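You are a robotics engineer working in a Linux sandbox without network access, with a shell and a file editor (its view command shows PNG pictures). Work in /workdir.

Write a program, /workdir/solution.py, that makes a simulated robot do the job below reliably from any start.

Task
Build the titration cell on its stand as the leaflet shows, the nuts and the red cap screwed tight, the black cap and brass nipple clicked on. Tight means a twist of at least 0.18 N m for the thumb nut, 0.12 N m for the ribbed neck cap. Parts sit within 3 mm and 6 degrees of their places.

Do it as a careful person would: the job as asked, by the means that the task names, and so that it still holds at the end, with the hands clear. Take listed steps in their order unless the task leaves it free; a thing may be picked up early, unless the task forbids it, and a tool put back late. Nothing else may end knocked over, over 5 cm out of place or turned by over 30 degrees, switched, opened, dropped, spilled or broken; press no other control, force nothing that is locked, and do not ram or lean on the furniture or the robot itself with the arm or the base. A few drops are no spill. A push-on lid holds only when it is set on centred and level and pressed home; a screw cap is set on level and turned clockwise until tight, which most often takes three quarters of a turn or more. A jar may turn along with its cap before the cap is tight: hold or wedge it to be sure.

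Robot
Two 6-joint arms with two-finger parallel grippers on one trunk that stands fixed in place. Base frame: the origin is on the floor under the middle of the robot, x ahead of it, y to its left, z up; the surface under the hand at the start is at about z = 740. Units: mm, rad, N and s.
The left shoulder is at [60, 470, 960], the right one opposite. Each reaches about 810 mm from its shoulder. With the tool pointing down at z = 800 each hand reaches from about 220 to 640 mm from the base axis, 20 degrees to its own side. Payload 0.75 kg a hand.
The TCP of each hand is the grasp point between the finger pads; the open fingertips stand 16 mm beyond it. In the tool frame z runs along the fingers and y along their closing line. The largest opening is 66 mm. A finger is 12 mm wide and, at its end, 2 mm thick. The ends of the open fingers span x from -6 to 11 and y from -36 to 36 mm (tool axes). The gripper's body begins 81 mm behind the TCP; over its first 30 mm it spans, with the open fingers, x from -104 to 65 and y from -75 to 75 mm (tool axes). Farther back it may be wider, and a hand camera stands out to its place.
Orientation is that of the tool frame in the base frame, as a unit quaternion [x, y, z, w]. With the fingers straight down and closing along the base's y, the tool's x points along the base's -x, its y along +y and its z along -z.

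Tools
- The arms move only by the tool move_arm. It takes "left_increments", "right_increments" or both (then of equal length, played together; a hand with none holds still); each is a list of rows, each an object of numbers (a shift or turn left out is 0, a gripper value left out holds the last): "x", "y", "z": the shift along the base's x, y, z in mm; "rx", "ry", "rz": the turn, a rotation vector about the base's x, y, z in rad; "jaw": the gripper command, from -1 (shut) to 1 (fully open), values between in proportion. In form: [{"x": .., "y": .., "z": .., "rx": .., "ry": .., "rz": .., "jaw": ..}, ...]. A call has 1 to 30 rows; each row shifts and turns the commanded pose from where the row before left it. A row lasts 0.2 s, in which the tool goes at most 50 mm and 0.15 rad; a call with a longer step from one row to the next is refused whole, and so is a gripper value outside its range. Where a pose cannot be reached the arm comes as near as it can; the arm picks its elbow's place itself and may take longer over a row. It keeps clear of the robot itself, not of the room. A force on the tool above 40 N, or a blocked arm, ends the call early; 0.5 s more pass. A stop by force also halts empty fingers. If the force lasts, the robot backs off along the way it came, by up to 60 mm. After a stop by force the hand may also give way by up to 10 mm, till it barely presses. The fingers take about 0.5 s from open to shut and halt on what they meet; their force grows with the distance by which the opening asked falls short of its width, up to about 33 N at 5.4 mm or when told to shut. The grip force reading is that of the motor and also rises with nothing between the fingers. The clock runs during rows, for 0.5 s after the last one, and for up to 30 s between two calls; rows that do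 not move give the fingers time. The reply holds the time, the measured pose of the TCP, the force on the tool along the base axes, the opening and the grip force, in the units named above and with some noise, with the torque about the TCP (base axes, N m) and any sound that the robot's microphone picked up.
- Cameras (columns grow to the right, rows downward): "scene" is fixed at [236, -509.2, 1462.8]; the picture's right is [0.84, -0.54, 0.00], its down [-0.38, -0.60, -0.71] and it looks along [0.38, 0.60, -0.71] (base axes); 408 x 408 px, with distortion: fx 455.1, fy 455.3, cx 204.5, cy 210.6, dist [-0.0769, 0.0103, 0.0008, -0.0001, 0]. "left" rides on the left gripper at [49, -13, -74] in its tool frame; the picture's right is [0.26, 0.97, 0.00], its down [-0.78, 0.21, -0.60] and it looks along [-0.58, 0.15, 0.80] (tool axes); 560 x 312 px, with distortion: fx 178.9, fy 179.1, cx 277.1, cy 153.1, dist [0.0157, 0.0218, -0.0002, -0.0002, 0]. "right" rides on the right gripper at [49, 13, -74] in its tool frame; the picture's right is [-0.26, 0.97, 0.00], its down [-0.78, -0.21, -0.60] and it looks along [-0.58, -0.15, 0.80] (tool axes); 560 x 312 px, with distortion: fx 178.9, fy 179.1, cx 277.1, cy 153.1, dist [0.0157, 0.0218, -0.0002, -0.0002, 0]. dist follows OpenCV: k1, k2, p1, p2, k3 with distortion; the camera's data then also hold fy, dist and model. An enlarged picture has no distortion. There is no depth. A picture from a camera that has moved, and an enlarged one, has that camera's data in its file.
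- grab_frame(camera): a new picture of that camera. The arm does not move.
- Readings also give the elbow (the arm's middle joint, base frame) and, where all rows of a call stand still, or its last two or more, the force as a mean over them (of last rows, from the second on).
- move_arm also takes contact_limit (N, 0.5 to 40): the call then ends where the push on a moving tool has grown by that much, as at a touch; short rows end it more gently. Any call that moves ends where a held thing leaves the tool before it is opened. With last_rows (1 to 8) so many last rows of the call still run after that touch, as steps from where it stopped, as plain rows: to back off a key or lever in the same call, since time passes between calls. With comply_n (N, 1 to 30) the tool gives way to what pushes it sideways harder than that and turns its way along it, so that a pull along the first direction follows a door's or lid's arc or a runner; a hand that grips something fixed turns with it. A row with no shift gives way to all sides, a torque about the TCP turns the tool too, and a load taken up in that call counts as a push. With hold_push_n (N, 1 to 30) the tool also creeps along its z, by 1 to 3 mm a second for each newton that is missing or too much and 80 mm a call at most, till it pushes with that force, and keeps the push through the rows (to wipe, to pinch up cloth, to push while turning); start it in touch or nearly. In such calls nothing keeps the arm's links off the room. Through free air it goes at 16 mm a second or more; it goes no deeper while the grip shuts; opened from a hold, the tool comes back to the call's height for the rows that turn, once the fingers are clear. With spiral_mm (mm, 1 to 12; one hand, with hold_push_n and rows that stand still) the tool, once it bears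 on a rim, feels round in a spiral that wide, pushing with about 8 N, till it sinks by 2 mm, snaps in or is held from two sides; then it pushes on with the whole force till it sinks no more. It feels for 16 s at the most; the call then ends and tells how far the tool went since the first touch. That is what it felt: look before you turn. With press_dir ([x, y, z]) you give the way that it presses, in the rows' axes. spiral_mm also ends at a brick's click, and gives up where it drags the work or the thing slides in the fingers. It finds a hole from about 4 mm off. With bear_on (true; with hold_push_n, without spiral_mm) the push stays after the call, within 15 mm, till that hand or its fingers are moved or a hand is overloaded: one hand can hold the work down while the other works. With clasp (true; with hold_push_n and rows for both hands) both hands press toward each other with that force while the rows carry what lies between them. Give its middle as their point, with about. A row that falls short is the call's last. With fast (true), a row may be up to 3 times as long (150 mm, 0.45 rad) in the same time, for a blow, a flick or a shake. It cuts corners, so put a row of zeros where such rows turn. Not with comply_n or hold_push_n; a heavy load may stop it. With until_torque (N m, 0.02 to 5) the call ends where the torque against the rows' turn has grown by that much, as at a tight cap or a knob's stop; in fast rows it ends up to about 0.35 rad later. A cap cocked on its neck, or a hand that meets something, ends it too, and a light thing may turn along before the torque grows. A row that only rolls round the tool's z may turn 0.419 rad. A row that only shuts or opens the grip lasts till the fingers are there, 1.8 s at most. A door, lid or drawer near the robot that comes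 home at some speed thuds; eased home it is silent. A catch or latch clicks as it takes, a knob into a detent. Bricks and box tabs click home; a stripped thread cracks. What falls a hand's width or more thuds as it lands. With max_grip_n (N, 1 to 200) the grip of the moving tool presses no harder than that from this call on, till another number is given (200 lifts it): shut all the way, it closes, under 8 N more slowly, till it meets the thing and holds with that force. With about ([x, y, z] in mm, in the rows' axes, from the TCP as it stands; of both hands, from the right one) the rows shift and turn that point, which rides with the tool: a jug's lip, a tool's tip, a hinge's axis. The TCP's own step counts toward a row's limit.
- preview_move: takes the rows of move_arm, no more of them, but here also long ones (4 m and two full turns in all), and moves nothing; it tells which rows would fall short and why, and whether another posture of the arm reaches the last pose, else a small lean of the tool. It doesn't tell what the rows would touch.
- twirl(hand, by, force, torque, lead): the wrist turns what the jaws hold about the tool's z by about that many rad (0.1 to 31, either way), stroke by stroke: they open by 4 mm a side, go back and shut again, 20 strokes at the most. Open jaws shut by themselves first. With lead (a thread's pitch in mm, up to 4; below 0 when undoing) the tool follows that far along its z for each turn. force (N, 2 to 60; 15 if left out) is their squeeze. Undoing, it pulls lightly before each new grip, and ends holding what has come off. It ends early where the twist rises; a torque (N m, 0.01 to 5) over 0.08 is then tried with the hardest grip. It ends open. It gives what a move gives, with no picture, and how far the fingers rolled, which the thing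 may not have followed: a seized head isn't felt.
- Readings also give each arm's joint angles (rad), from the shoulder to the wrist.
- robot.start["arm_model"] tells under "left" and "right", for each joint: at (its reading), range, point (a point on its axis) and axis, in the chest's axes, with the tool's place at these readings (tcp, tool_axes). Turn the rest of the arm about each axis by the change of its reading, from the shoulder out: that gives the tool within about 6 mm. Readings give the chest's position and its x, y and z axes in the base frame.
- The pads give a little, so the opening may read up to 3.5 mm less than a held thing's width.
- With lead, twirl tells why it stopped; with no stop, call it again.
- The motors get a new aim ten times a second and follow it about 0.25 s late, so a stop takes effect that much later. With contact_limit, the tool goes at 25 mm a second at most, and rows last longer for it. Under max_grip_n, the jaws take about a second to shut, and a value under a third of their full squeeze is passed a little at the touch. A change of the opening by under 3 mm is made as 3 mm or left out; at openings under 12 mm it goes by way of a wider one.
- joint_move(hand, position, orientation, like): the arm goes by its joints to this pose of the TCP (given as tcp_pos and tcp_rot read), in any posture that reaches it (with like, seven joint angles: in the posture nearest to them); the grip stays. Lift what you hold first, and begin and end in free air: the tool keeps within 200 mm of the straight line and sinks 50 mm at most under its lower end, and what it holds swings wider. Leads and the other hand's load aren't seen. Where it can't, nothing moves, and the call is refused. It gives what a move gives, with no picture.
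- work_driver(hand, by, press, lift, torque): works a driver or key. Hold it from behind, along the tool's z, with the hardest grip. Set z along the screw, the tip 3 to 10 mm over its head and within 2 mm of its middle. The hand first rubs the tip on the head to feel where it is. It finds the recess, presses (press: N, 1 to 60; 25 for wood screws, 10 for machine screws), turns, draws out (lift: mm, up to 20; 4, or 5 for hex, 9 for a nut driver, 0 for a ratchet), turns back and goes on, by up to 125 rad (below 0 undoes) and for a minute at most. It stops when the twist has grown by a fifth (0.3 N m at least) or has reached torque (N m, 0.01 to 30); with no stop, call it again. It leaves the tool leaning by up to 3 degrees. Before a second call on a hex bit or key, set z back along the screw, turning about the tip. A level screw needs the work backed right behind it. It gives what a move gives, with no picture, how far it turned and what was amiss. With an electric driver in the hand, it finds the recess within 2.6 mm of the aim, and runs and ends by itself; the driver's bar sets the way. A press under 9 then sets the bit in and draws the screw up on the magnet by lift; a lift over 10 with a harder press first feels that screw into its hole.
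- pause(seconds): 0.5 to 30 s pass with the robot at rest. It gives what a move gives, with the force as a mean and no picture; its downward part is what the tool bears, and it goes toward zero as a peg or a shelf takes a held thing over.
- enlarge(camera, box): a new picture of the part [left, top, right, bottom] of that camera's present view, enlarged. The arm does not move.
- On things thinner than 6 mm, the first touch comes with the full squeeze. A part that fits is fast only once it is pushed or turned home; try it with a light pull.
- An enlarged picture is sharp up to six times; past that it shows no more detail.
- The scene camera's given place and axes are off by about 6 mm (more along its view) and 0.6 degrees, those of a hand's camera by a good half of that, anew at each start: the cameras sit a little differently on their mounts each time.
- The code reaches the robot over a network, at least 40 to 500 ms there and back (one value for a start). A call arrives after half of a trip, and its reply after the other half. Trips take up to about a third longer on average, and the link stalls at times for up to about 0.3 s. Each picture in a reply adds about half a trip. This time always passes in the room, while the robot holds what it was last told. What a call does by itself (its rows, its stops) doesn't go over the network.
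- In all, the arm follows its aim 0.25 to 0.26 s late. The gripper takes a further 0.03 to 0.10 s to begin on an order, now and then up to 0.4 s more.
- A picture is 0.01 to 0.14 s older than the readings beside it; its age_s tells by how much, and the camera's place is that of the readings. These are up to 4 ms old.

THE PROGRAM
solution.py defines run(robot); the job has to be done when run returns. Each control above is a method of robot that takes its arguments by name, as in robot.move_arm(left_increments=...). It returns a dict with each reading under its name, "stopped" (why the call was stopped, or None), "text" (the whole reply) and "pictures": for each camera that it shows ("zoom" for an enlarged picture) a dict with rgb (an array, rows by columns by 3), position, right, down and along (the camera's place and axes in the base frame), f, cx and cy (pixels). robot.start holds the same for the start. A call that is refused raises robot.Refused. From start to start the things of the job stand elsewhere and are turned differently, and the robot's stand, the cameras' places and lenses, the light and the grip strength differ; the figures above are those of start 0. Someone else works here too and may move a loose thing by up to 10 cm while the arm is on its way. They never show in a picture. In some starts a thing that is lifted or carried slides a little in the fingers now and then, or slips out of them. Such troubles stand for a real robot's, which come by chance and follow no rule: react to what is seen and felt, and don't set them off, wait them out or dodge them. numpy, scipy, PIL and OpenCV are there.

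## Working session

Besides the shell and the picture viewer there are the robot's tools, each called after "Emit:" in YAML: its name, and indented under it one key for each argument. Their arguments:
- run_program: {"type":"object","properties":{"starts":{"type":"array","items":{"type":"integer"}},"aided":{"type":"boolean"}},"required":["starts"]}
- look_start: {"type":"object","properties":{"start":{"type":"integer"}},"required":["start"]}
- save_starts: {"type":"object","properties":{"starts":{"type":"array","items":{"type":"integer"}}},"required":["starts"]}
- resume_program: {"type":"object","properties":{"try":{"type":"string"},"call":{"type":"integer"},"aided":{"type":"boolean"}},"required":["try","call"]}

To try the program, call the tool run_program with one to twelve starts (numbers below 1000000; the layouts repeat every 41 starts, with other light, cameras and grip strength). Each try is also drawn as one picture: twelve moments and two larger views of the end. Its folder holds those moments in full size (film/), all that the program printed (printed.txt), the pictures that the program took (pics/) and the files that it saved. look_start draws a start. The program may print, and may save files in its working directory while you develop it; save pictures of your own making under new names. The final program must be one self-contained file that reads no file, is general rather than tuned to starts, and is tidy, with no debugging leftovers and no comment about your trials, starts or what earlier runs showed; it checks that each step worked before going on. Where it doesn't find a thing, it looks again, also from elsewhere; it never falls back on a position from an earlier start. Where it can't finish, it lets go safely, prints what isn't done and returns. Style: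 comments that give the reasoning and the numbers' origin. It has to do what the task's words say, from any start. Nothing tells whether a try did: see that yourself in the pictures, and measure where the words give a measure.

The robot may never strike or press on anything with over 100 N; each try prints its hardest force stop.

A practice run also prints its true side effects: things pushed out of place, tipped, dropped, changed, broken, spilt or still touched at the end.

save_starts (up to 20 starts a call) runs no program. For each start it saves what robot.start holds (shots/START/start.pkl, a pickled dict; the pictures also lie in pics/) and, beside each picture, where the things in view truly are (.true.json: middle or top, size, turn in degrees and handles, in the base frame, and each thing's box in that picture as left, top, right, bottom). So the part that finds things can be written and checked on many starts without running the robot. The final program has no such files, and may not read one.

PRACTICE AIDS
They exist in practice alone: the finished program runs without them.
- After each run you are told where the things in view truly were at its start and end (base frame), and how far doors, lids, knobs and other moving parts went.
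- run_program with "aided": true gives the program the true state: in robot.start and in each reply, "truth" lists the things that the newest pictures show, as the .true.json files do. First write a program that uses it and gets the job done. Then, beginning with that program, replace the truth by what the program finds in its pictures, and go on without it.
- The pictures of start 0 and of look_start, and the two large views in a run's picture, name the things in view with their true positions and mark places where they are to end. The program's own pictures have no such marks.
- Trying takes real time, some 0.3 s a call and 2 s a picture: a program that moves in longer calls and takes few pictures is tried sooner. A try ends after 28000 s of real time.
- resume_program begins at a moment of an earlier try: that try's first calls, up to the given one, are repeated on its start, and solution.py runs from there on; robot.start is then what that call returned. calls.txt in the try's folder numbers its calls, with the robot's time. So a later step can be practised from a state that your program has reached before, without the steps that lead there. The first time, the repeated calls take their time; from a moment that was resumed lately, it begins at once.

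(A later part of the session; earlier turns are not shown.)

```bash
cd /workdir; cat src/80_skills.py
```

```text
# ----------------------------------------------------------------------------
# Planning: which hand takes a part, how, and by way of which place.
# ----------------------------------------------------------------------------

def on_bench(kind, place, R, keyed=False):
    """Seats on the bench top. A round thing on its side gets two, as a hand may have it by either half."""
    at = np.r_[place[:2] - R[:2] @ kind.skin.mean(0), TABLE - (kind.skin @ R[2]).min()]
    return [Seat(None, at, 4, R @ rz(half), keyed) for half in (0, np.pi)[:1 + (lean(R) > 0.3)]]


def squared(kind, hand):
    """The same hold on a round thing, but with its y along the fingers' closing line."""
    return hand if kind.keyed else compose((np.zeros(3), rz(np.pi / 2 - bearing(hand[1][:, 1]))), hand)


def overhang(grip, R):
    """How far the fingers travel along their own line, in and out, at a ring that does
    not lie level. Moving straight up or down, the inner one would catch its upper half."""
    return 25 if grip.wall and abs(R[2, 2]) < 0.94 else 0


# A way to bring a thing to a seat; `hand` is the hand's pose in the thing's axes. Its ease is 12 at best.
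Way = collections.namedtuple("Way", "ease arm hand seat")
NO_WAY = Way(-25.0, None, None, None)


class Planner(Finder):
    TILTS = np.array([0, 10, 20, 28, 35, 41, 46, 51, 57]) * DEG
    SWINGS = np.array([0, 12, -12, 25, -25, 40, -40, 55, -55, 75, -75]) * DEG

    def ease(self, room, pose, gap, rise):
        """How good a place for the hand, and the way up from it, is: clearance up to 6 mm,
        less strain. The fingers' model is on the stout side and may just graze something."""
        postures, spare = [room.arm.solve(*raised(pose, height)) for height in (0, rise / 2, rise)], 6.0
        strain = max(map(room.arm.strain, postures))
        for q in postures:
            if strain == np.inf or (spare := room.left(q, gap, spare)) < -0.3:
                return -np.inf
        return min(spare, 8 * spare - 7) - strain

    def grasps(self, arm, thing, grip, tilt, rise):
        """Ways to take a thing at this tilt, the easiest first: their ease, and the hand."""
        room, pose = Room(self, arm, skip=[] if thing.kind.keyed else [thing], alone=True), thing.pose()
        ahead, axis, ways = bearing(thing.point(*grip.at, 0) - arm.shoulder), pose[1][:, 2], []
        turns = [(ahead + swung, tilt, 0) for swung in self.SWINGS]
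        if abs(axis[2]) < 0.94:
            # What lies or leans is taken across its axis; a ring also higher up on its rim.
            turns = itertools.product((bearing(axis), bearing(-axis)), {tilt, -tilt},
                                      (0, 0.6, -0.6) if grip.wall else (0,))
        floor = pose[0][2] + (thing.kind.skin @ pose[1][2]).min()
        for azimuth, slant, clock in turns:
            R = turn(clock * axis) @ tool(azimuth, slant)
            for place in grip.places(pose[1].T @ R):
                # The fingertips stay 1.2 mm over what the thing rests on.
                p = thing.point(*place)
                p += R[:, 2] * max(floor + 1.2 + 5 * norm(R[:2, 2]) - (p + R @ [3.5, 0, 16])[2], 0) / R[2, 2]
                ease = self.ease(room, (p, R), grip.width + 10, rise)
                ways.append((ease - 0.5 * abs(wrap(azimuth - ahead)) - abs(clock), compose(inverse(pose), (p, R))))
        return sorted(ways, key=lambda way: -way[0])

    def setting(self, arm, thing, seat, hand):
        """The ease of the best turn of a thing in its seat for a hand that holds it so, and that turn."""
        room = Room(self, arm, skip=[thing], alone=True, berth=0 if seat.base else 12)
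        pose, hand = seat.pose(), squared(thing.kind, hand)
        ahead = bearing(pose[0] - arm.shoulder) - bearing(pose[1] @ hand[1][:, 1]) + np.pi / 2
        swings = [wrap(-ahead)] if seat.keyed else self.SWINGS if seat.base else np.arange(-165, 170, 15) * DEG
        # On the bench, or if the grip has come out low, the fingertips may land first, by up to 4 mm.
        hover = 4 if thing.parent is arm or not seat.base else 0
        poses = {swung: raised(compose(seat.pose(ahead + swung), hand), hover) for swung in swings}
        return max((self.ease(room, pose, thing.kind.grip.width + seat.play, seat.entry + 25) - 0.5 * abs(swung),
                    ahead + swung) for swung, pose in poses.items())

    def plan(self, thing, seats):
        """The way that suits both the taking and the setting best."""
        kind, best = thing.kind, NO_WAY
        if thing.parent in self.arms:
            holds = [(6.0, thing.parent, inverse((thing.p, thing.R)))]
        else:
            # A wide thing, held off its middle, turns in a tilted grip more readily.
            holds = [(ease - (8 if kind.radius > 30 else 2) * tilt, arm, hand)
                     for arm, tilt in itertools.product(self.arms, self.TILTS) for ease, hand in
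                     self.grasps(arm, thing, kind.grip, tilt, 30 - kind.foot)[:None if kind.keyed else 4]]
        for (ease, arm, hand), seat in itertools.product(sorted(holds, key=lambda hold: -hold[0]), seats):
            if ease + 6 > best.ease:
                way = Way(ease + self.setting(arm, thing, seat, hand)[0], arm, hand, seat)
                best = max(best, way, key=lambda way: way.ease)
        return best

    def effort(self, p, tilt):
        """For each arm, the strain of a hand at this point."""
        return np.array([min(arm.strain(arm.solve(p, tool(bearing(p - arm.shoulder), tilt))), 100)
                         for arm in self.arms])

    def free_places(self, thing, ends, avoid=()):
        """Places on the bench with some 45 mm of room round the thing, the best first: two
        for each choice of the hands that take it from, or bring it to, the ends."""
        bodies, room = [t.body() for t in self.things if t is not thing] + list(avoid), thing.body().size + 45
        grid = np.array([[x, y, TABLE + 5] for x in range(290, 600, 20) for y in range(-280, 480, 20)])
        free = np.array([min(body.clearance(p[None], room) for body in bodies) - room for p in grid])
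        here = np.array([self.effort(p + 20 * EZ, 0) for p in grid])
        there = [np.min([self.effort(end + 30 * EZ, tilt) + 6 * tilt for tilt in self.TILTS], 0) for end in ends]
        places = []
        for hands in itertools.product((0, 1), repeat=len(ends)):
            worth = free - 0.02 * norm(grid - ends[0]) - 2 * sum(here[:, i] + e[i] for i, e in zip(hands, there))
            for handicap in (0, 10):
                places.append((worth.max() - handicap, grid[worth.argmax()]))
                worth[norm(grid - places[-1][1]) < 50] = -np.inf
        return [p for worth, p in sorted(places, key=lambda place: -place[0]) if worth > -100]

    def detour(self, thing, seats):
        """The best two ways, to a place on the bench and on from there to one of the seats."""
        kind, now, best = thing.kind, (thing.parent, thing.p, thing.R), (NO_WAY, NO_WAY)
        turns = [(rz(heading * DEG) @ rest, lean(rest) > 1) for rest in kind.rests() if lean(rest) < 2.2
                 for heading in range(0, 360, 30 if lean(rest) > 1 else 360)]
        for place in self.free_places(thing, [thing.pose()[0], seats[0].pose()[0]]):
            for R, keyed in turns:
                first = self.plan(thing, on_bench(kind, place, R, keyed))
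                if first.arm:
                    # Supposing it lay there:
                    spin = self.setting(first.arm, thing, first.seat, first.hand)[1]
                    thing.parent, (thing.p, thing.R) = None, first.seat.pose(spin)
                    best = max(best, (first, self.plan(thing, seats)), key=lambda ways: sum(w.ease for w in ways))
                    thing.parent, thing.p, thing.R = now
            if min(way.ease for way in best) > -2:
                break
        return best


# ----------------------------------------------------------------------------
# Handling: taking a part, and setting it into its seat.
# ----------------------------------------------------------------------------

class Hands(Planner):
    # How far a thing may have slid between the pads: along them, and turning about the closing line.
    SLIDE = np.array([2.5, 0.1, 3.5, 0.005, 0.03, 0.005])

    def steer(self, arm, goal, step=4.0, **options):
        """Straight to the goal. Returns by how much the hand has missed it."""
        path = arm.line(arm.pose(), goal, step)
        if path is None:
            raise Hitch("the %s hand cannot reach its goal" % arm.side)
        arm.follow(path, **options)
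        return arm.pose()[0] - goal[0]

    def sink(self, arm, goal, heights, within):
        """Steps down through these heights over the goal. A joint that turns back
        crosses its friction and misses by some mm, so a hand that is not within
        so many mm sideways rises and comes down anew."""
        for _ in range(4):
            for height in heights:
                miss = self.steer(arm, raised(goal, height), 6)
                self.log("   sink %.1f" % height, miss, arm.force)
            if norm(miss[:2]) < within:
                break
            within, heights = 1.2 * within, heights[-1] + np.array([14, 7, 3, 0])

    def reach(self, arm, goal, within):
        """Sinks onto the goal; the last 3 mm go by halves, as the joints move in jerks."""
        self.sink(arm, goal, (12, 7, 3), within)
        for share in (0.35, 0, 0, 0):
            high = arm.pose()[0][2] - goal[0][2]
            if high > 0.8:
                self.steer(arm, raised(goal, share * high))

    def rise(self, arm, height):
        self.steer(arm, raised(arm.pose(), height), 6, learn=0.3)

    def see(self, camera, thing, *others, least=0.4):
        return self.fit(camera.shoot(thing.body().corners, 10), thing, *others, least=least)

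    def expect(self, camera, thing):
        if not self.see(camera, thing):
            raise Hitch("it is not where it was")

    def grasp(self, arm, thing, grip, hand):
        """Brings the fingers down round the thing and shuts them."""
        self.park(arm.other)
        rise, run_in = min(max(thing.kind.top - grip.band[0] + 25, 40), 60), overhang(grip, thing.pose()[1])
        hand = backed(hand, run_in)
        while rise > 25 and arm.solve(*raised(compose(thing.pose(), hand), rise)) is None:
            rise -= 8
        self.go(arm, arm.solve(*raised(compose(thing.pose(), hand), rise)), jaw=grip.width + 10)
        # A light tray or rack slides a little whenever a part is taken from it.
        root = thing.supports()[-1]
        root.loosen([2, 2, 0, 0, 0, 0.02 * root.kind.keyed])
        self.expect(arm.camera, thing)
        self.steer(arm, raised(compose(thing.pose(), hand), 20), 8)
        self.expect(arm.camera, thing)
        goal = compose(thing.pose(), hand)
        self.reach(arm, goal, 2.5)
        if run_in:
            self.steer(arm, backed(goal, -run_in))
        arm.jaw(0)
        self.log("grasped", thing.name, arm.gap, grip.width, arm.pose()[0] - goal[0], arm.force)
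        if not max(grip.width - 4.5, 0.5) < arm.gap < grip.width + 3:
            arm.jaw(grip.width + 10)
            raise Hitch("the fingers missed it")
        arm.held = arm.gap

    def take(self, thing, way):
        """Lifts a thing clear of a pocket, a hole or its seat, and of low things near it."""
        arm, kind = way.arm, thing.kind
        if thing.parent is arm:
            return
        lift = 28 - kind.foot if lean(thing.pose()[1]) < 1 else 28
        if thing.parent is way.seat.base:
            lift = max(lift, way.seat.entry + 12)
        self.grasp(arm, thing, kind.grip, way.hand)
        thing.hand_to(arm, [1, 0.3, 1, 0.015, 0.03, 0.015])
        # The pads have drawn it to the middle between them, and square to them.
        local = np.r_[kind.grip.at, kind.grip.band[0] + 4]
        held, R = thing.p + thing.R @ local, swing(thing.R[:, 2], unit(thing.R[:, 2] * [1, 0, 1])) @ thing.R
        held[1] = np.sign(held[1]) * kind.grip.wall
        thing.p, thing.R = inverse(squared(kind, inverse((held - R @ local, R))))
        self.rise(arm, lift)
        self.log("lifted", arm.gap, arm.force)

    def refit(self, arm, thing):
        """Seeks a held thing that has turned between the pads. True if it is found."""
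        pads = np.array([3.5, 0, 11])
        guesses = [(arm, pads + ry(a) @ (thing.p - pads), ry(a) @ thing.R) for a in np.arange(-90, 91, 10) * DEG]
        view = arm.camera.shoot(arm.point(*pads)[None], thing.body().size + 20)
        found = self.try_out(view, thing, guesses, [3.5, 0.3, 4.5, 0.01, 0.08, 0.01])
        if not found:
            thing.put(*guesses[len(guesses) // 2], self.SLIDE)
        return found

    def hand_for(self, thing, seat, spin, height):
        """The hand's pose that has the held thing so high over its seat."""
        return compose(raised(seat.pose(spin), height), inverse((thing.p, thing.R)))

    def measure(self, arm, thing, seat, spread):
        """Fits the seat's parts and the held thing in both hands' cameras."""
        chain = seat.base.supports()
        chain[-1].loosen([0.4, 0.4, 0, 0, 0, 0.004])
        thing.loosen(spread)
        around = np.array([thing.point(0, 0, thing.kind.foot - 8), thing.point(0, 0, min(thing.kind.top, 20))])
        seat_seen = thing_seen = False
        for camera in (arm.other.camera, arm.camera):
            view = camera.shoot(around, thing.kind.radius + 20)
            placed = self.fit(view, *chain, judged=len(chain))
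            seat_seen |= placed
            # Without the seat, an error of the other arm would be laid on the thing.
            thing_seen |= (placed or camera is arm.camera) and self.fit(view, thing)
        if not (seat_seen and thing_seen):
            raise Hitch("it has slid in the fingers" if seat_seen else "its seat is not where it was")

    def line_up(self, arm, thing, seat):
        """Holds the thing just over its seat, measured from two sides. Returns its turn."""
        spin = self.setting(arm, thing, seat, inverse((thing.p, thing.R)))[1]
        self.park(arm.other)
        self.go(arm, arm.solve(*self.hand_for(thing, seat, spin, seat.entry + 16)))
        mouth = seat.pose()[0] + (seat.entry + thing.kind.foot + 8) * EZ
        seated = arm.bodies(arm.solve(*self.hand_for(thing, seat, spin, 0)))
        self.vantage(arm.other, mouth, [thing.body(), seat.base.body()], thing.kind.radius + 22,
                     [mouth - arm.camera.pose()[0]], seated)
        self.measure(arm, thing, seat, self.SLIDE)
        return spin

    def lower(self, arm, thing, seat, spin, aside, press):
        """Feels its way down. Returns how high over its seat the thing stays."""
        def goal(height):
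            p, R = self.hand_for(thing, seat, spin, height)
            return p + aside, R

        self.sink(arm, goal(seat.entry), (10, 6.5, 3.5), 2.0)
        free, height = arm.force[2], seat.entry + 3.5
        above = thing.pose()[0][2] - seat.pose()[0][2]
        while True:
            careful = above > seat.entry - 6 or above < 7
            height = min(height, above) - 2.0 if careful else max(above - 16, 4)
            self.steer(arm, goal(height), learn=0)
            above = thing.pose()[0][2] - seat.pose()[0][2]
            self.log("   lower %.1f %.1f" % (height, above), arm.pose()[0] - goal(height)[0], arm.force)
            limit = 4.0 if above > seat.entry - 2.5 else press
            if arm.force[2] - free > limit or height < above - 2 - limit or above < -4:
                return above

    def insert(self, arm, thing, seat, spin, press):
        """Lowers the thing into its seat; where it lands on the rim, it rises, is
        measured anew and is tried a little to another side."""
        for attempt in range(14):
            # The tries go round by the golden angle, so that none is like an earlier one. Every
            # other one starts nearer to the hand, as a tilted hand yields outward when it touches.
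            aside = 0.7 * (attempt > 1) * rz(2.4 * attempt)[:, 0] - attempt % 2 * arm.pose()[1][:, 2] * [2, 2, 0]
            above = self.lower(arm, thing, seat, spin, aside, press)
            if above < seat.entry - 2.5:
                return above
            self.steer(arm, self.hand_for(thing, seat, spin, seat.entry + 13), learn=0.3)
            self.measure(arm, thing, seat, [0.5, 0.1, 1, 0.02, 0.03, 0.005])
        raise Hitch("it does not go into its place")

    def release(self, arm, thing, seat, spin, above=0.0):
        arm.jaw(thing.kind.grip.width + seat.play)
        thing.put(seat.base, seat.at + above * EZ, rz(spin) @ seat.R, [0.5, 0.5, 0.5, 0.01, 0.01, 0.01])
        if run_out := overhang(thing.kind.grip, seat.R):
            self.steer(arm, backed(arm.pose(), run_out))
        self.rise(arm, min(thing.kind.top - thing.kind.grip.band[0] + 20, 40))

    def shift(self, thing, way):
        """Brings a thing to a seat on the bench."""
        arm, seat = way.arm, way.seat
        self.take(thing, way)
        spin = self.setting(arm, thing, seat, inverse((thing.p, thing.R)))[1]
        self.go(arm, arm.solve(*self.hand_for(thing, seat, spin, 25)))
        thing.loosen(self.SLIDE)
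        self.see(arm.camera, thing)
        self.lower(arm, thing, seat, spin, np.zeros(3), 3.0)
        arm.relax()
        self.release(arm, thing, seat, spin)
        thing.put(None, thing.p, thing.R, lying_spread(thing.kind, thing.R))
        self.expect(arm.camera, thing)

    def put_down(self, thing, avoid=()):
        """Brings a thing to a free place on the bench. Where the hand cannot turn it
        to any side that it rests on, it is let go leaning on its foot."""
        places = self.free_places(thing, [thing.pose()[0]], avoid)
        for R in thing.kind.rests() + [ry(angle) for angle in (1.2, 0.8, 0.4, 0)]:
            way = self.plan(thing, [seat for place in places for seat in on_bench(thing.kind, place, R)])
            if way.arm:
                return self.shift(thing, way)
        raise Trouble("no hand can set the %s down" % thing.name)

    def fetch(self, thing, seats):
        """Takes a thing so that it can be set into one of the seats, if need be
        after setting it down elsewhere or on another side. Returns the way."""
        for _ in range(8):
            way = self.plan(thing, seats)
            first, second = self.detour(thing, seats) if way.ease < -5 else (NO_WAY, NO_WAY)
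            self.log("plan", thing.name, *[(round(w.ease), w.arm.side, round(lean(-w.hand[1]) / DEG)) for w in (way, first, second) if w.arm])
            if way.arm and min(first.ease, second.ease) < way.ease + 3:
                # Once it is in the hand, the plan is made anew for the hold as it has come out.
                if thing.parent is way.arm:
                    return way
                self.take(thing, way)
            elif first.arm:
                self.shift(thing, first)
            else:
                break
        raise Trouble("no hand can bring the %s to its place" % thing.name)

    def seated(self, thing, seat, cameras=(), within=1.5):
        """True if a thing sits level in its seat, no more than so many mm too high,
        as the cameras measure it or, with none given, as it was last seen."""
        if thing.parent is not seat.base:
            return False
        if cameras:
            thing.loosen([1, 1, 2, 0.04, 0.04, 0])
            # Seen along its axis, a cocked part looks as if it were seated; so all have to agree.
            if not all(self.see(camera, thing, *seat.base.supports()[:2], least=0.48) for camera in cameras):
                raise Hitch("it is not in its place")
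        off = thing.p - seat.at
        self.log("SEATED", thing.name, off, lean(thing.R) / DEG)
        if norm(off[:2]) > 2.5 or off[2] > within or lean(thing.R) > 5 * DEG:
            return False
        # It bears on its seat, unless a thread or a catch holds it up.
        thing.put(seat.base, thing.p - (within <= 1.5) * off[2] * EZ,
                  rz(bearing(thing.R[:, 0])), [0.3, 0.3, 0.15, 0.001, 0.001, 0.005 * thing.kind.keyed])
        return True

    def place(self, thing, seat, within=1.5, press=5.0):
        """Sets a thing into its seat, unless it is there. True if it then sits well."""
        if self.seated(thing, seat, (), within):
            return True
        arm = self.fetch(thing, [seat]).arm
        spin = self.line_up(arm, thing, seat)
        self.save(thing.name + " over")
        above = self.insert(arm, thing, seat, spin, press)
        self.release(arm, thing, seat, spin, np.clip(above, 0, within) if within > 1.5 else 0)
        return self.seated(thing, seat, [arm.other.camera, arm.camera], within)
```

```bash
cd /workdir; cat src/40_arm.py src/60_bench.py
```

```text
# ----------------------------------------------------------------------------
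# The arms.
# ----------------------------------------------------------------------------

# Link lengths and the upper arm's crook, as they follow from the joints'
# points in robot.start["arm_model"].
UPPER_ARM, FOREARM, HAND, CROOK = 305.85, 300.0, 199.8, 0.19597
OPENING = 66.0

# How far the real hand may be from the readings. The task's "2 to 6 degrees"
# are mostly fixed offsets of the joints; then come bending under the arm's
# weight (rad per N m) and the shoulder's place and lean.
ARM_SPREAD = [0.035] * 6 + [0, 3e-4, 5e-4, 5e-3, 5e-3, 0] + [2, 2, 2, 0.004, 0.004, 0]
# What that model leaves over; it is new after about 100 mm of travel.
SLACK_SPREAD = [0.25] * 3 + [0.0015] * 3

# A joint stops short of its aim: it sags (rad per N m of weight), and its
# friction holds it back against the way it moves (rad, and rad per N m).
# These are first guesses; Arm.lag learns the rest from the readings.
SAG = np.array([0, -2.4, -1.3, -15, 0, 0]) / 1000
DRAG = np.array([2.6, 7.0, 7.5, 2.0, 3.0, 3.0]) / 1000
LOAD_DRAG = np.array([0, 1.2, 0, 0, 0, 0]) / 1000
# The joints' stiffness (N m per rad), from their lag while the hand presses.
STIFFNESS = np.array([180, 250, 550, 25, 40, 19])


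class Arm:
    """Steers the real hand, not the command, and is the frame of that hand."""
    parent = None
    rides_on = Frame.rides_on
    point = Frame.point

    def __init__(self, robot, belief, side):
        self.robot, self.side, self.sign = robot, side, 1 if side == "right" else -1
        model = robot.start["arm_model"][side]
        self.shoulder = np.add(model["point"][1], robot.start["chest position"])
        self.limits = np.delete(model["range"], 2, 0)      # the third joint is a dummy
        # Near a straight wrist its two rolls race each other, and the hand strays
        # from its readings by degrees. The wrist is therefore kept bent one way.
        self.limits[4, 0] = 0.31
        self.q = np.delete(model["at"], 2)
        self.gap, self.force = robot.start[side + "_finger_gap"], np.zeros(3)
        self.errors = np.zeros(len(ARM_SPREAD) + len(SLACK_SPREAD))
        belief.enlist(self, ARM_SPREAD + SLACK_SPREAD)
        self.way, self.lag = np.ones(6), np.zeros((2, 6))
        self.aim = self.command = self.other = None
        self.held = 0.0      # the opening with which it holds a thing
        self.shut = self.snapped = False

    # --- kinematics ---

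    def chain(self, q):
        """The hand's pose, and each joint's axis and a point on it."""
        swung = rz(self.sign * q[0])
        elbow = self.shoulder + swung @ ry(q[1] + CROOK)[:, 2] * UPPER_ARM
        fore = swung @ ry(q[1] + q[2])
        wrist = elbow + fore[:, 2] * FOREARM
        rolled = fore @ rz(self.sign * q[3])
        R = rolled @ ry(q[4]) @ rz(self.sign * q[5])
        axes = np.array([self.sign * EZ, swung[:, 1], swung[:, 1],
                         self.sign * fore[:, 2], rolled[:, 1], self.sign * R[:, 2]])
        pivots = np.array([self.shoulder, self.shoulder, elbow, wrist, wrist, wrist])
        return wrist + R[:, 2] * HAND, R, axes, pivots

    def rates(self, q):
        p, _, axes, pivots = self.chain(q)
        return np.vstack([np.cross(axes, p - pivots).T, axes.T])

    def weight(self, q):
        """Torque of the arm's weight at each joint (N m), from rough masses (kg)."""
        _, R, axes, pivots = self.chain(q)
        shoulder, elbow, wrist = pivots[1:4]
        places = np.array([(shoulder + elbow) / 2, (elbow + wrist) / 2, wrist, wrist + 80 * R[:, 2]])
        masses = np.array([1.2, 1.0, 0.4, 0.9]) * (np.arange(6)[:, None] <= [1, 2, 3, 5])
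        moments = masses @ places - masses.sum(1)[:, None] * pivots
        return -9.81e-3 * (moments[:, 1] * axes[:, 0] - moments[:, 0] * axes[:, 1])

    def bent(self, q):
        return q + self.errors[:6] + self.errors[6:12] * self.weight(q)

    def pose(self, q=None):
        """Where the real hand is at these readings."""
        p, R, _, _ = self.chain(self.bent(self.q if q is None else q))
        W, e = turn(self.errors[15:18]), self.errors
        return self.shoulder + W @ (p - self.shoulder) + e[12:15] + e[18:21], turn(e[21:]) @ W @ R

    def solve(self, p, R):
        """The readings at which the real hand has this pose; None if out of reach."""
        W, e = turn(self.errors[15:18]), self.errors
        R = W.T @ turn(-e[21:]) @ R
        wrist = (p - e[12:15] - e[18:21] - self.shoulder) @ W - R[:, 2] * HAND
        cos = (wrist @ wrist - UPPER_ARM ** 2 - FOREARM ** 2) / (2 * UPPER_ARM * FOREARM)
        # Nearly straight, the elbow answers a mm with a degree; folded up, the
        # hand comes too near the upper arm and the trunk.
        if not -0.75 < cos < 0.985:
            return None
        bend = np.arccos(cos)
        rise = (np.arctan2(norm(wrist[:2]), wrist[2])
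                - np.arctan2(FOREARM * np.sin(bend), UPPER_ARM + FOREARM * cos))
        M = (rz(bearing(wrist)) @ ry(rise + bend)).T @ R
        q = np.array([self.sign * bearing(wrist), rise - CROOK, bend + CROOK,
                      self.sign * bearing(M[:, 2]), lean(M), self.sign * np.arctan2(M[2, 1], -M[2, 0])])
        q = q - (self.bent(q) - q)
        return q if ((q > self.limits[:, 0] + 0.03) & (q < self.limits[:, 1] - 0.03)).all() else None

    def strain(self, q):
        """How awkward a posture is, counted like mm of clearance: a nearly straight elbow
        or wrist, a forearm rolled over, and most of all a joint with no way left to go."""
        if q is None:
            return np.inf
        bend, spare = q[2] - CROOK, np.minimum(q - self.limits[:, 0], self.limits[:, 1] - q).min()
        return (12 * max(0, 0.65 - bend) + 10 * max(0, 0.55 - q[4]) + 0.5 * abs(q[3])
                + 80 * max(0, 0.35 - bend, 0.13 - spare))

    def jacobian(self, about):
        J = np.zeros((6, len(self.belief.cov)))
        p = self.pose()[0]
        at_hand = twist_map(p, np.eye(3), about)
        joints = at_hand @ self.rates(self.bent(self.q))
        J[:, self.states] = np.hstack([joints, joints * self.weight(self.q),
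                                       twist_map(self.shoulder, np.eye(3), about), at_hand])
        return J

    def absorb(self, change):
        self.errors += change

    def bodies(self, q=None):
        """Its two fingers, its palm and its two links."""
        q = self.q if q is None else q
        (p, R), joints = self.pose(q), self.chain(self.bent(q))[3][1:4]
        return ([Body([FINGER], p + s * R[:, 1] * self.gap / 2, R * [1, s, 1]) for s in (1, -1)] + [Body(PALM, p, R)]
                + [Body([LINK], a, swing(EZ, unit(b - a))) for a, b in zip(joints, joints[1:])])

    def sharpened(self, q, p, R=None):
        """Joint readings come in whole mrad; a pose read with them is finer."""
        p0, R0, _, _ = self.chain(q)
        J = self.rates(q)
        A, b = [np.eye(6) / 4e-4, J[:3] / 0.08], [np.zeros(6), (p - p0) / 0.08]
        if R is not None:
            A, b = [np.eye(6) / 4e-3, J[:3] / 0.05, J[3:] / 2e-4], [b[0], (p - p0) / 0.05, rotvec(R @ R0.T) / 2e-4]
        return q + np.linalg.lstsq(np.vstack(A), np.concatenate(b), rcond=None)[0]

    def note(self, reply):
        q = self.sharpened(np.delete(reply[self.side + "_joint angles"], 2), reply[self.side + "_tcp_pos"])
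        keep = np.exp(-norm(self.rates(q) @ (q - self.q) * [1, 1, 1, 200, 200, 200]) / 100)
        self.belief.fade(slice(self.states.stop - 6, self.states.stop), keep, SLACK_SPREAD)
        self.errors[18:] *= keep
        self.q, self.gap = q, reply[self.side + "_finger_gap"]
        self.force = np.array(reply.get(self.side + "_mean force", reply[self.side + "_ft_force"]))

    # --- motion ---

    def call(self, name, **arguments):
        try:
            reply = getattr(self.robot, name)(**arguments)
        except self.robot.Refused as refusal:
            raise Hitch("the robot refused a move: %s" % refusal)
        self.note(reply)
        self.other.note(reply)
        self.snapped |= "snap" in reply["text"]
        return reply

    def lead(self, q, push=np.zeros(3)):
        """By how much the aim has to be ahead for the joints to come to q and push so.
        A goal beyond what the hand touches would not do for a push: the shoulder
        stays behind, the wrist goes on, and the push is askew."""
        weight = self.weight(q)
        return (SAG * weight + self.way * (DRAG + LOAD_DRAG * abs(weight))
                + (self.lag[0] * (1 - self.way) + self.lag[1] * (1 + self.way)) / 2
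                + push @ self.rates(q)[:3] / 1000 / STIFFNESS)

    def relax(self):
        """Aims at where the hand would stay without friction, so that it neither
        presses on what it holds nor creeps when it is shaken."""
        self.way = np.zeros(6)
        self.send(self.rows([self.q + self.lead(self.q)]))

    def anchor(self):
        """Rows only add to the command, which no reading gives. A joint move to where
        the hand is makes the command known; where that fails, the reading is near it.
        An elbow that has snapped through is bent back on the way."""
        self.aim = self.q + self.lead(self.q) + max(CROOK + 0.15 - self.q[2], 0) * np.array([0, -0.5, 1, 0, -0.5, 0])
        p, R, _, _ = self.chain(self.aim)
        try:
            failed = self.call("joint_move", hand=self.side, position=p.tolist(),
                               orientation=Rotation.from_matrix(R).as_quat().tolist(),
                               like=np.insert(self.aim, 2, 0).tolist())["stopped"]
        except Hitch:
            failed = True
        self.aim = self.q if failed else self.aim
        self.command = self.chain(self.aim)[:2]

    def rows(self, aims, most=0.13):
        """Rows through these joint aims, split to stay under 50 mm and `most` rad."""
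        rows = []
        for aim in aims:
            steps = np.array([self.rates(q) @ (aim - self.aim) for q in (self.aim, (self.aim + aim) / 2, aim)])
            count = 1 + int(max(norm(steps[:, :3]).max() / 42, norm(steps[:, 3:]).max() / most))
            for q in np.linspace(self.aim, aim, count + 1)[1:]:
                (p, R, _, _), (p0, R0) = self.chain(q), self.command
                # Rounded as the robot rounds them, or the command would drift.
                shift, spin = (p - p0).round(1), (rotvec(R @ R0.T) / DEG).round(2) * DEG
                self.command = p0 + shift, turn(spin) @ R0
                rows.append(dict(zip(("x", "y", "z", "rx", "ry", "rz"), np.r_[shift, spin].tolist())))
            self.aim = aim
        return rows

    def send(self, rows, **options):
        for first in range(0, len(rows), 30):
            reply = self.call("move_arm", **{self.side + "_increments": rows[first:first + 30]}, **options)
            reply["stopped"] = reply["stopped"] or "out of reach" in reply["text"]
            if reply["stopped"]:
                self.anchor()
                break
        if self.gap < min(0.5 * self.held, 2.5):
            self.held = 0.0
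            raise Hitch("it slipped out of the %s hand" % self.side)
        return reply

    def follow(self, path, learn=0.6, jaw=None, push=np.zeros(3)):
        """Through these readings, one to a row, with friction allowed for."""
        aims, last = [], self.q
        for q in path:
            self.way = np.where(abs(q - last) > 5e-4, np.sign(q - last), self.way)
            aims.append(q + self.lead(q, push))
            last = q
        rows = self.rows(aims)
        if jaw is not None and not self.held:
            rows[0]["jaw"], self.shut = float(2 * jaw / OPENING - 1), False
        if self.send(rows)["stopped"]:
            raise Hitch("the %s arm was stopped on its way" % self.side)
        # Each aim also has some chance error, so only a share of a miss is learnt.
        miss = learn * np.clip(path[-1] - self.q, -0.02, 0.02)
        self.lag = np.clip(self.lag + miss * (0.75 + np.outer([-0.25, 0.25], self.way)), -0.05, 0.05)

    def bear(self, q, force):
        """Pushes straight down from q."""
        return self.send(self.rows([q + self.lead(q, -force * EZ)]))

    def roll(self, to, step, **options):
        """Turns the last joint alone, `step` rad to a row; the others rest on their friction."""
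        return self.send(self.rows([np.r_[self.aim[:5], self.sign * to]], step), **options)

    def joint_path(self, start, goal, step=30):
        """Evenly in the joints, about `step` mm to a row."""
        change = goal - start
        span = max(norm(self.rates((start + goal) / 2)[:3] @ change), abs(change).max() * 250)
        return list(np.linspace(start, goal, 2 + int(span / step))[1:])

    def line(self, start, goal, step=10):
        """Straight from one pose to another; None if some of it is out of reach."""
        shift, spin = goal[0] - start[0], rotvec(goal[1] @ start[1].T)
        count = 1 + int(max(norm(shift), norm(spin) * 150) / step)
        path = [self.solve(start[0] + k * shift, turn(k * spin) @ start[1])
                for k in np.arange(1, count + 1) / count]
        return None if any(q is None for q in path) else path

    def eased(self, path):
        """The same path with its last step drawn out, so that nothing overshoots."""
        before = path[-2] if len(path) > 1 else self.q
        return path[:-1] + [before + k * (path[-1] - before) for k in (0.6, 0.9, 1)]

    def jaw(self, opening):
        self.held, self.shut = 0.0, not opening
        self.send([{"jaw": float(2 * opening / OPENING - 1)}, {}])

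    def let_go(self):
        if self.shut:
            self.jaw(min(self.gap + 10, OPENING))


# ----------------------------------------------------------------------------
# The bench: what stands where, how a hand gets somewhere, where to look from.
# ----------------------------------------------------------------------------

# The play of a part in a pocket or a hole.
SLOT_SPREAD = [0.6, 0.6, 0.2, 0.015, 0.015, 0]


def compose(a, b):
    return a[0] + a[1] @ b[0], a[1] @ b[1]


def inverse(a):
    return -a[0] @ a[1], a[1].T


def raised(pose, height):
    return pose[0] + height * EZ, pose[1]


def backed(pose, length):
    """A hand drawn back along its fingers."""
    return pose[0] - length * pose[1][:, 2], pose[1]


class Seat:
    """Where a part belongs, on another or (with no base) on the bench, and how far
    above that it comes free. keyed: it may not be turned about the vertical.
    play: by how much the fingers open there."""

    def __init__(self, base, at, entry, R=np.eye(3), keyed=False, play=8.0):
        self.base, self.at, self.entry, self.R = base, np.array(at, float), entry, R
        self.keyed, self.play = keyed, play

    def pose(self, spin=0.0):
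        p, R = self.base.pose() if self.base else (np.zeros(3), np.eye(3))
        return p + R @ self.at, rz(bearing(R[:, 0]) + spin) @ self.R


class Room:
    """What one hand, and what it carries, has to keep clear of. alone: for planning a
    place of work, which the other arm will leave.  berth: more room round all things."""
    # The robot keeps its arms apart, and off its trunk (which ends at x = 160), by
    # their readings; these may be 25 mm off.
    ARMS_APART, TRUNK = 25, 170

    def __init__(self, bench, arm, skip=(), also=(), alone=False, berth=0):
        self.arm, self.berth, self.trunk = arm, berth, self.TRUNK + 15 * alone
        things = [t for t in bench.things if t not in skip]
        self.standing = [t.body() for t in things if not t.rides_on(arm)]
        self.other = [] if alone else arm.other.bodies() + list(also)
        self.cargo = [t.kind.skin @ t.R.T + t.p for t in things if t.parent is arm]

    def left(self, q, gap=None, far=25.0):
        """The clearance at these joint readings, if it is under `far`."""
        arm, aside = self.arm, EY * (self.arm.gap if gap is None else gap) / 2
        p, R = arm.pose(q)
        P = np.vstack([FINGER_SKIN + aside, FINGER_SKIN * [1, -1, 1] - aside, PALM_SKIN, *self.cargo]) @ R.T + p
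        forearm = np.linspace(*arm.chain(arm.bent(q))[3][2:4], 8)
        far = min(far, P[:, 2].min() - TABLE, P[:, 0].min() - self.trunk)
        for bodies, extra in ((self.standing, self.berth), (self.other, self.ARMS_APART)):
            for body in bodies:
                if norm(body.middle - p) < body.size + 280:
                    far = body.clearance(P, far + extra) - extra
                if body.corners[:, 2].max() > forearm[:, 2].min() - 100:
                    far = body.clearance(forearm, far + extra + LINK.radius) - extra - LINK.radius
        return far


class Bench:
    def __init__(self, robot):
        self.robot, self.belief = robot, Belief()
        self.named, self.things = {}, []      # all things, and those whose place is known
        self.left, self.right = self.arms = [Arm(robot, self.belief, side) for side in ("left", "right")]
        self.left.other, self.right.other = self.right, self.left
        self.scene = Camera(robot, self.belief, "scene", self.arms)
        for arm in self.arms:
            arm.camera = Camera(robot, self.belief, arm.side, self.arms, arm)
            arm.anchor()

    def add(self, name, kind, home=None):
        """A thing in its pocket or hole, or else about the middle of the bench."""
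        thing = self.named[name] = Thing(self.belief, name, kind, home)
        thing.put(*((home.base, home.at) if home else (None, (480, 50, TABLE))), np.eye(3), SLOT_SPREAD)
        return thing

    def family(self, thing):
        return [t for t in self.named.values() if t.rides_on(thing)]

    # --- moving ---

    def rest(self, arm):
        """High up at its own side, clear of the other arm's work."""
        return arm.solve(np.array([330, -arm.sign * 330, 1020.0]), tool(arm.sign * 0.5, 0.2))

    def shaft(self, arm, room, q):
        """Ways straight up from a posture, by rising height, that are no tighter than it."""
        ways, start, spare = [[q]], arm.pose(q), room.left(q)
        least = min(max(spare - 2.5, min(spare - 1, -1.5)), 12)
        for height in (30, 60, 100, 150, 210):
            last = arm.pose(ways[-1][-1])
            # Where the arm is too short to rise straight, the hand draws back as it rises.
            for back in (0, 20, 50):
                goal = last[0] + back * unit(arm.shoulder - last[0]) * [1, 1, 0]
                leg = arm.line(last, (np.r_[goal[:2], start[0][2] + height], start[1]), 12)
                if leg and min(room.left(s) for s in leg) > least:
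                    ways.append(ways[-1] + leg)
                    break
            else:
                break
        return ways

    def back_out(self, arm, room):
        """A short move out of a tight place, in the direction that gains the most room."""
        p, R = arm.pose()
        legs = [arm.line((p, R), (p + 25 * unit(way), R), 6)
                for way in itertools.product((0, -1, 1), (0, -1, 1), (1, 0)) if any(way)]
        if any(legs) and room.left(arm.q) < 12:
            arm.follow(max(filter(None, legs), key=lambda leg: np.mean([room.left(q) for q in leg])), learn=0)

    def go(self, arm, goal, jaw=None):
        """Up as far as need be, across with 18 mm to spare, and down to the goal."""
        if goal is None:
            raise Hitch("the %s hand cannot reach its goal" % arm.side)
        room, best = Room(self, arm), (2.0, None)
        gap = max(arm.gap, jaw or 0)

        def routes():
            yield [arm.q], [], [goal]
            ups, downs = self.shaft(arm, room, arm.q), self.shaft(arm, room, goal)
            pairs = sorted(itertools.product(ups, downs), key=lambda pair: len(pair[0]) + len(pair[1]))
            yield from ((up, [], down) for up, down in pairs[1:])
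            yield from ((up, [self.rest(arm)], down) for up, down in pairs)

        for up, via, down in routes():
            stops, spare = [up[-1], *via, down[-1]], 18.0
            across = [q for a, b in zip(stops, stops[1:]) for q in arm.joint_path(a, b, 25)]
            for q in [up[-1], *across[::-1]]:
                spare = room.left(q, gap, spare)
                if spare <= best[0]:
                    break
            else:
                best = spare, (up, across, down)
                if spare >= 18:
                    break
        if best[1] is None:
            self.back_out(arm, room)
            raise Hitch("the %s arm has no free way" % arm.side)
        up, across, down = best[1]
        if len(up) > 1:
            arm.follow(up[1:], learn=0)
        arm.follow(arm.eased(across), jaw=jaw)
        if len(down) > 1:
            arm.follow(arm.eased(down[-2::-1]))

    def park(self, arm):
        if abs(arm.q - self.rest(arm)).max() > 0.1:
            self.go(arm, self.rest(arm))

    # --- looking ---

    def blockers(self, view, skip=()):
        return view.hands + [t.body() for t in self.things if t not in skip]

    def vantage(self, arm, target, bodies, radius, unlike=(), also=(), near=190):
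        """Goes where its camera sees most of the bodies within `radius` of the
        target, from a side unlike the given sight lines. False if nowhere."""
        room, camera, options = Room(self, arm, also=also), arm.camera, []
        jaw = None if arm.held else OPENING
        blockers = [b for b in room.standing + room.other[:5] if norm(b.middle - target) < b.size + 250]
        sight = camera.R @ SIGHT
        for swung, tilt, distance in itertools.product(
                (0, -0.35, 0.35, -0.7, 0.7), (0.2, 0.45, 0.7, 0.9, 1.1), (near, near + 45, near + 100)):
            R = tool(bearing(target - arm.shoulder) + swung, tilt)
            q = arm.solve(target - R @ (camera.p + sight * distance), R)
            if q is not None:
                novelty = min([norm(np.cross(R @ sight, unit(line))) for line in unlike] + [0.9])
                worth = novelty * np.sin(1.2 * tilt + 0.6) * (near / distance) ** 0.5 - 0.02 * arm.strain(q)
                options.append((worth - 0.03 * abs(q - arm.q).max(), q, target - R @ sight * distance))
        best, best_q = 0.0, None
        for worth, q, eye in sorted(options, key=lambda option: -option[0]):
            if worth > best and room.left(q, jaw) >= 22:
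                share = 1.0
                for body in bodies:
                    P, _, N = body.edges(eye, 2 + radius / 10)
                    P = (P + 0.05 * N + 0.8 * unit(eye - P))[norm(P - target) < radius]
                    P = P[~body.hides(eye, P)]
                    count = len(P)
                    for blocker in blockers:
                        P = P[~blocker.hides(eye, P)]
                    share *= (len(P) + 1) / (count + 1)
                if worth * share > best:
                    best, best_q = worth * share, q
        if best_q is not None:
            self.go(arm, best_q, jaw)
        return best_q is not None

    def fit(self, view, *things, judged=1, least=0.4):
        """Lays the things on the view. True, and learnt from, if the first so many
        show edges along at least this share of their outline."""
        view.refresh()
        fit = Fit(view, things, self.blockers(view, things)).run()
        count = fit.count[:judged]
        good = count.sum() >= 12 and fit.support[:judged] @ count > least * count.sum()
        if good:
            fit.accept()
        return good

    def try_out(self, view, thing, guesses, spread):
        """Fits a thing from the best of some guesses (parent, p, R). True if it is there."""
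        def merit(guess):
            thing.put(*guess, spread)
            fit = Fit(view, [thing], self.blockers(view, [thing])).run(2)
            # By chance, an outline lies on some edge along about a third of its length.
            return (fit.support[0] - 0.35) * fit.count[0]

        view.refresh()
        thing.put(*max(guesses, key=merit), spread)
        return self.fit(view, thing, least=0.48)
```

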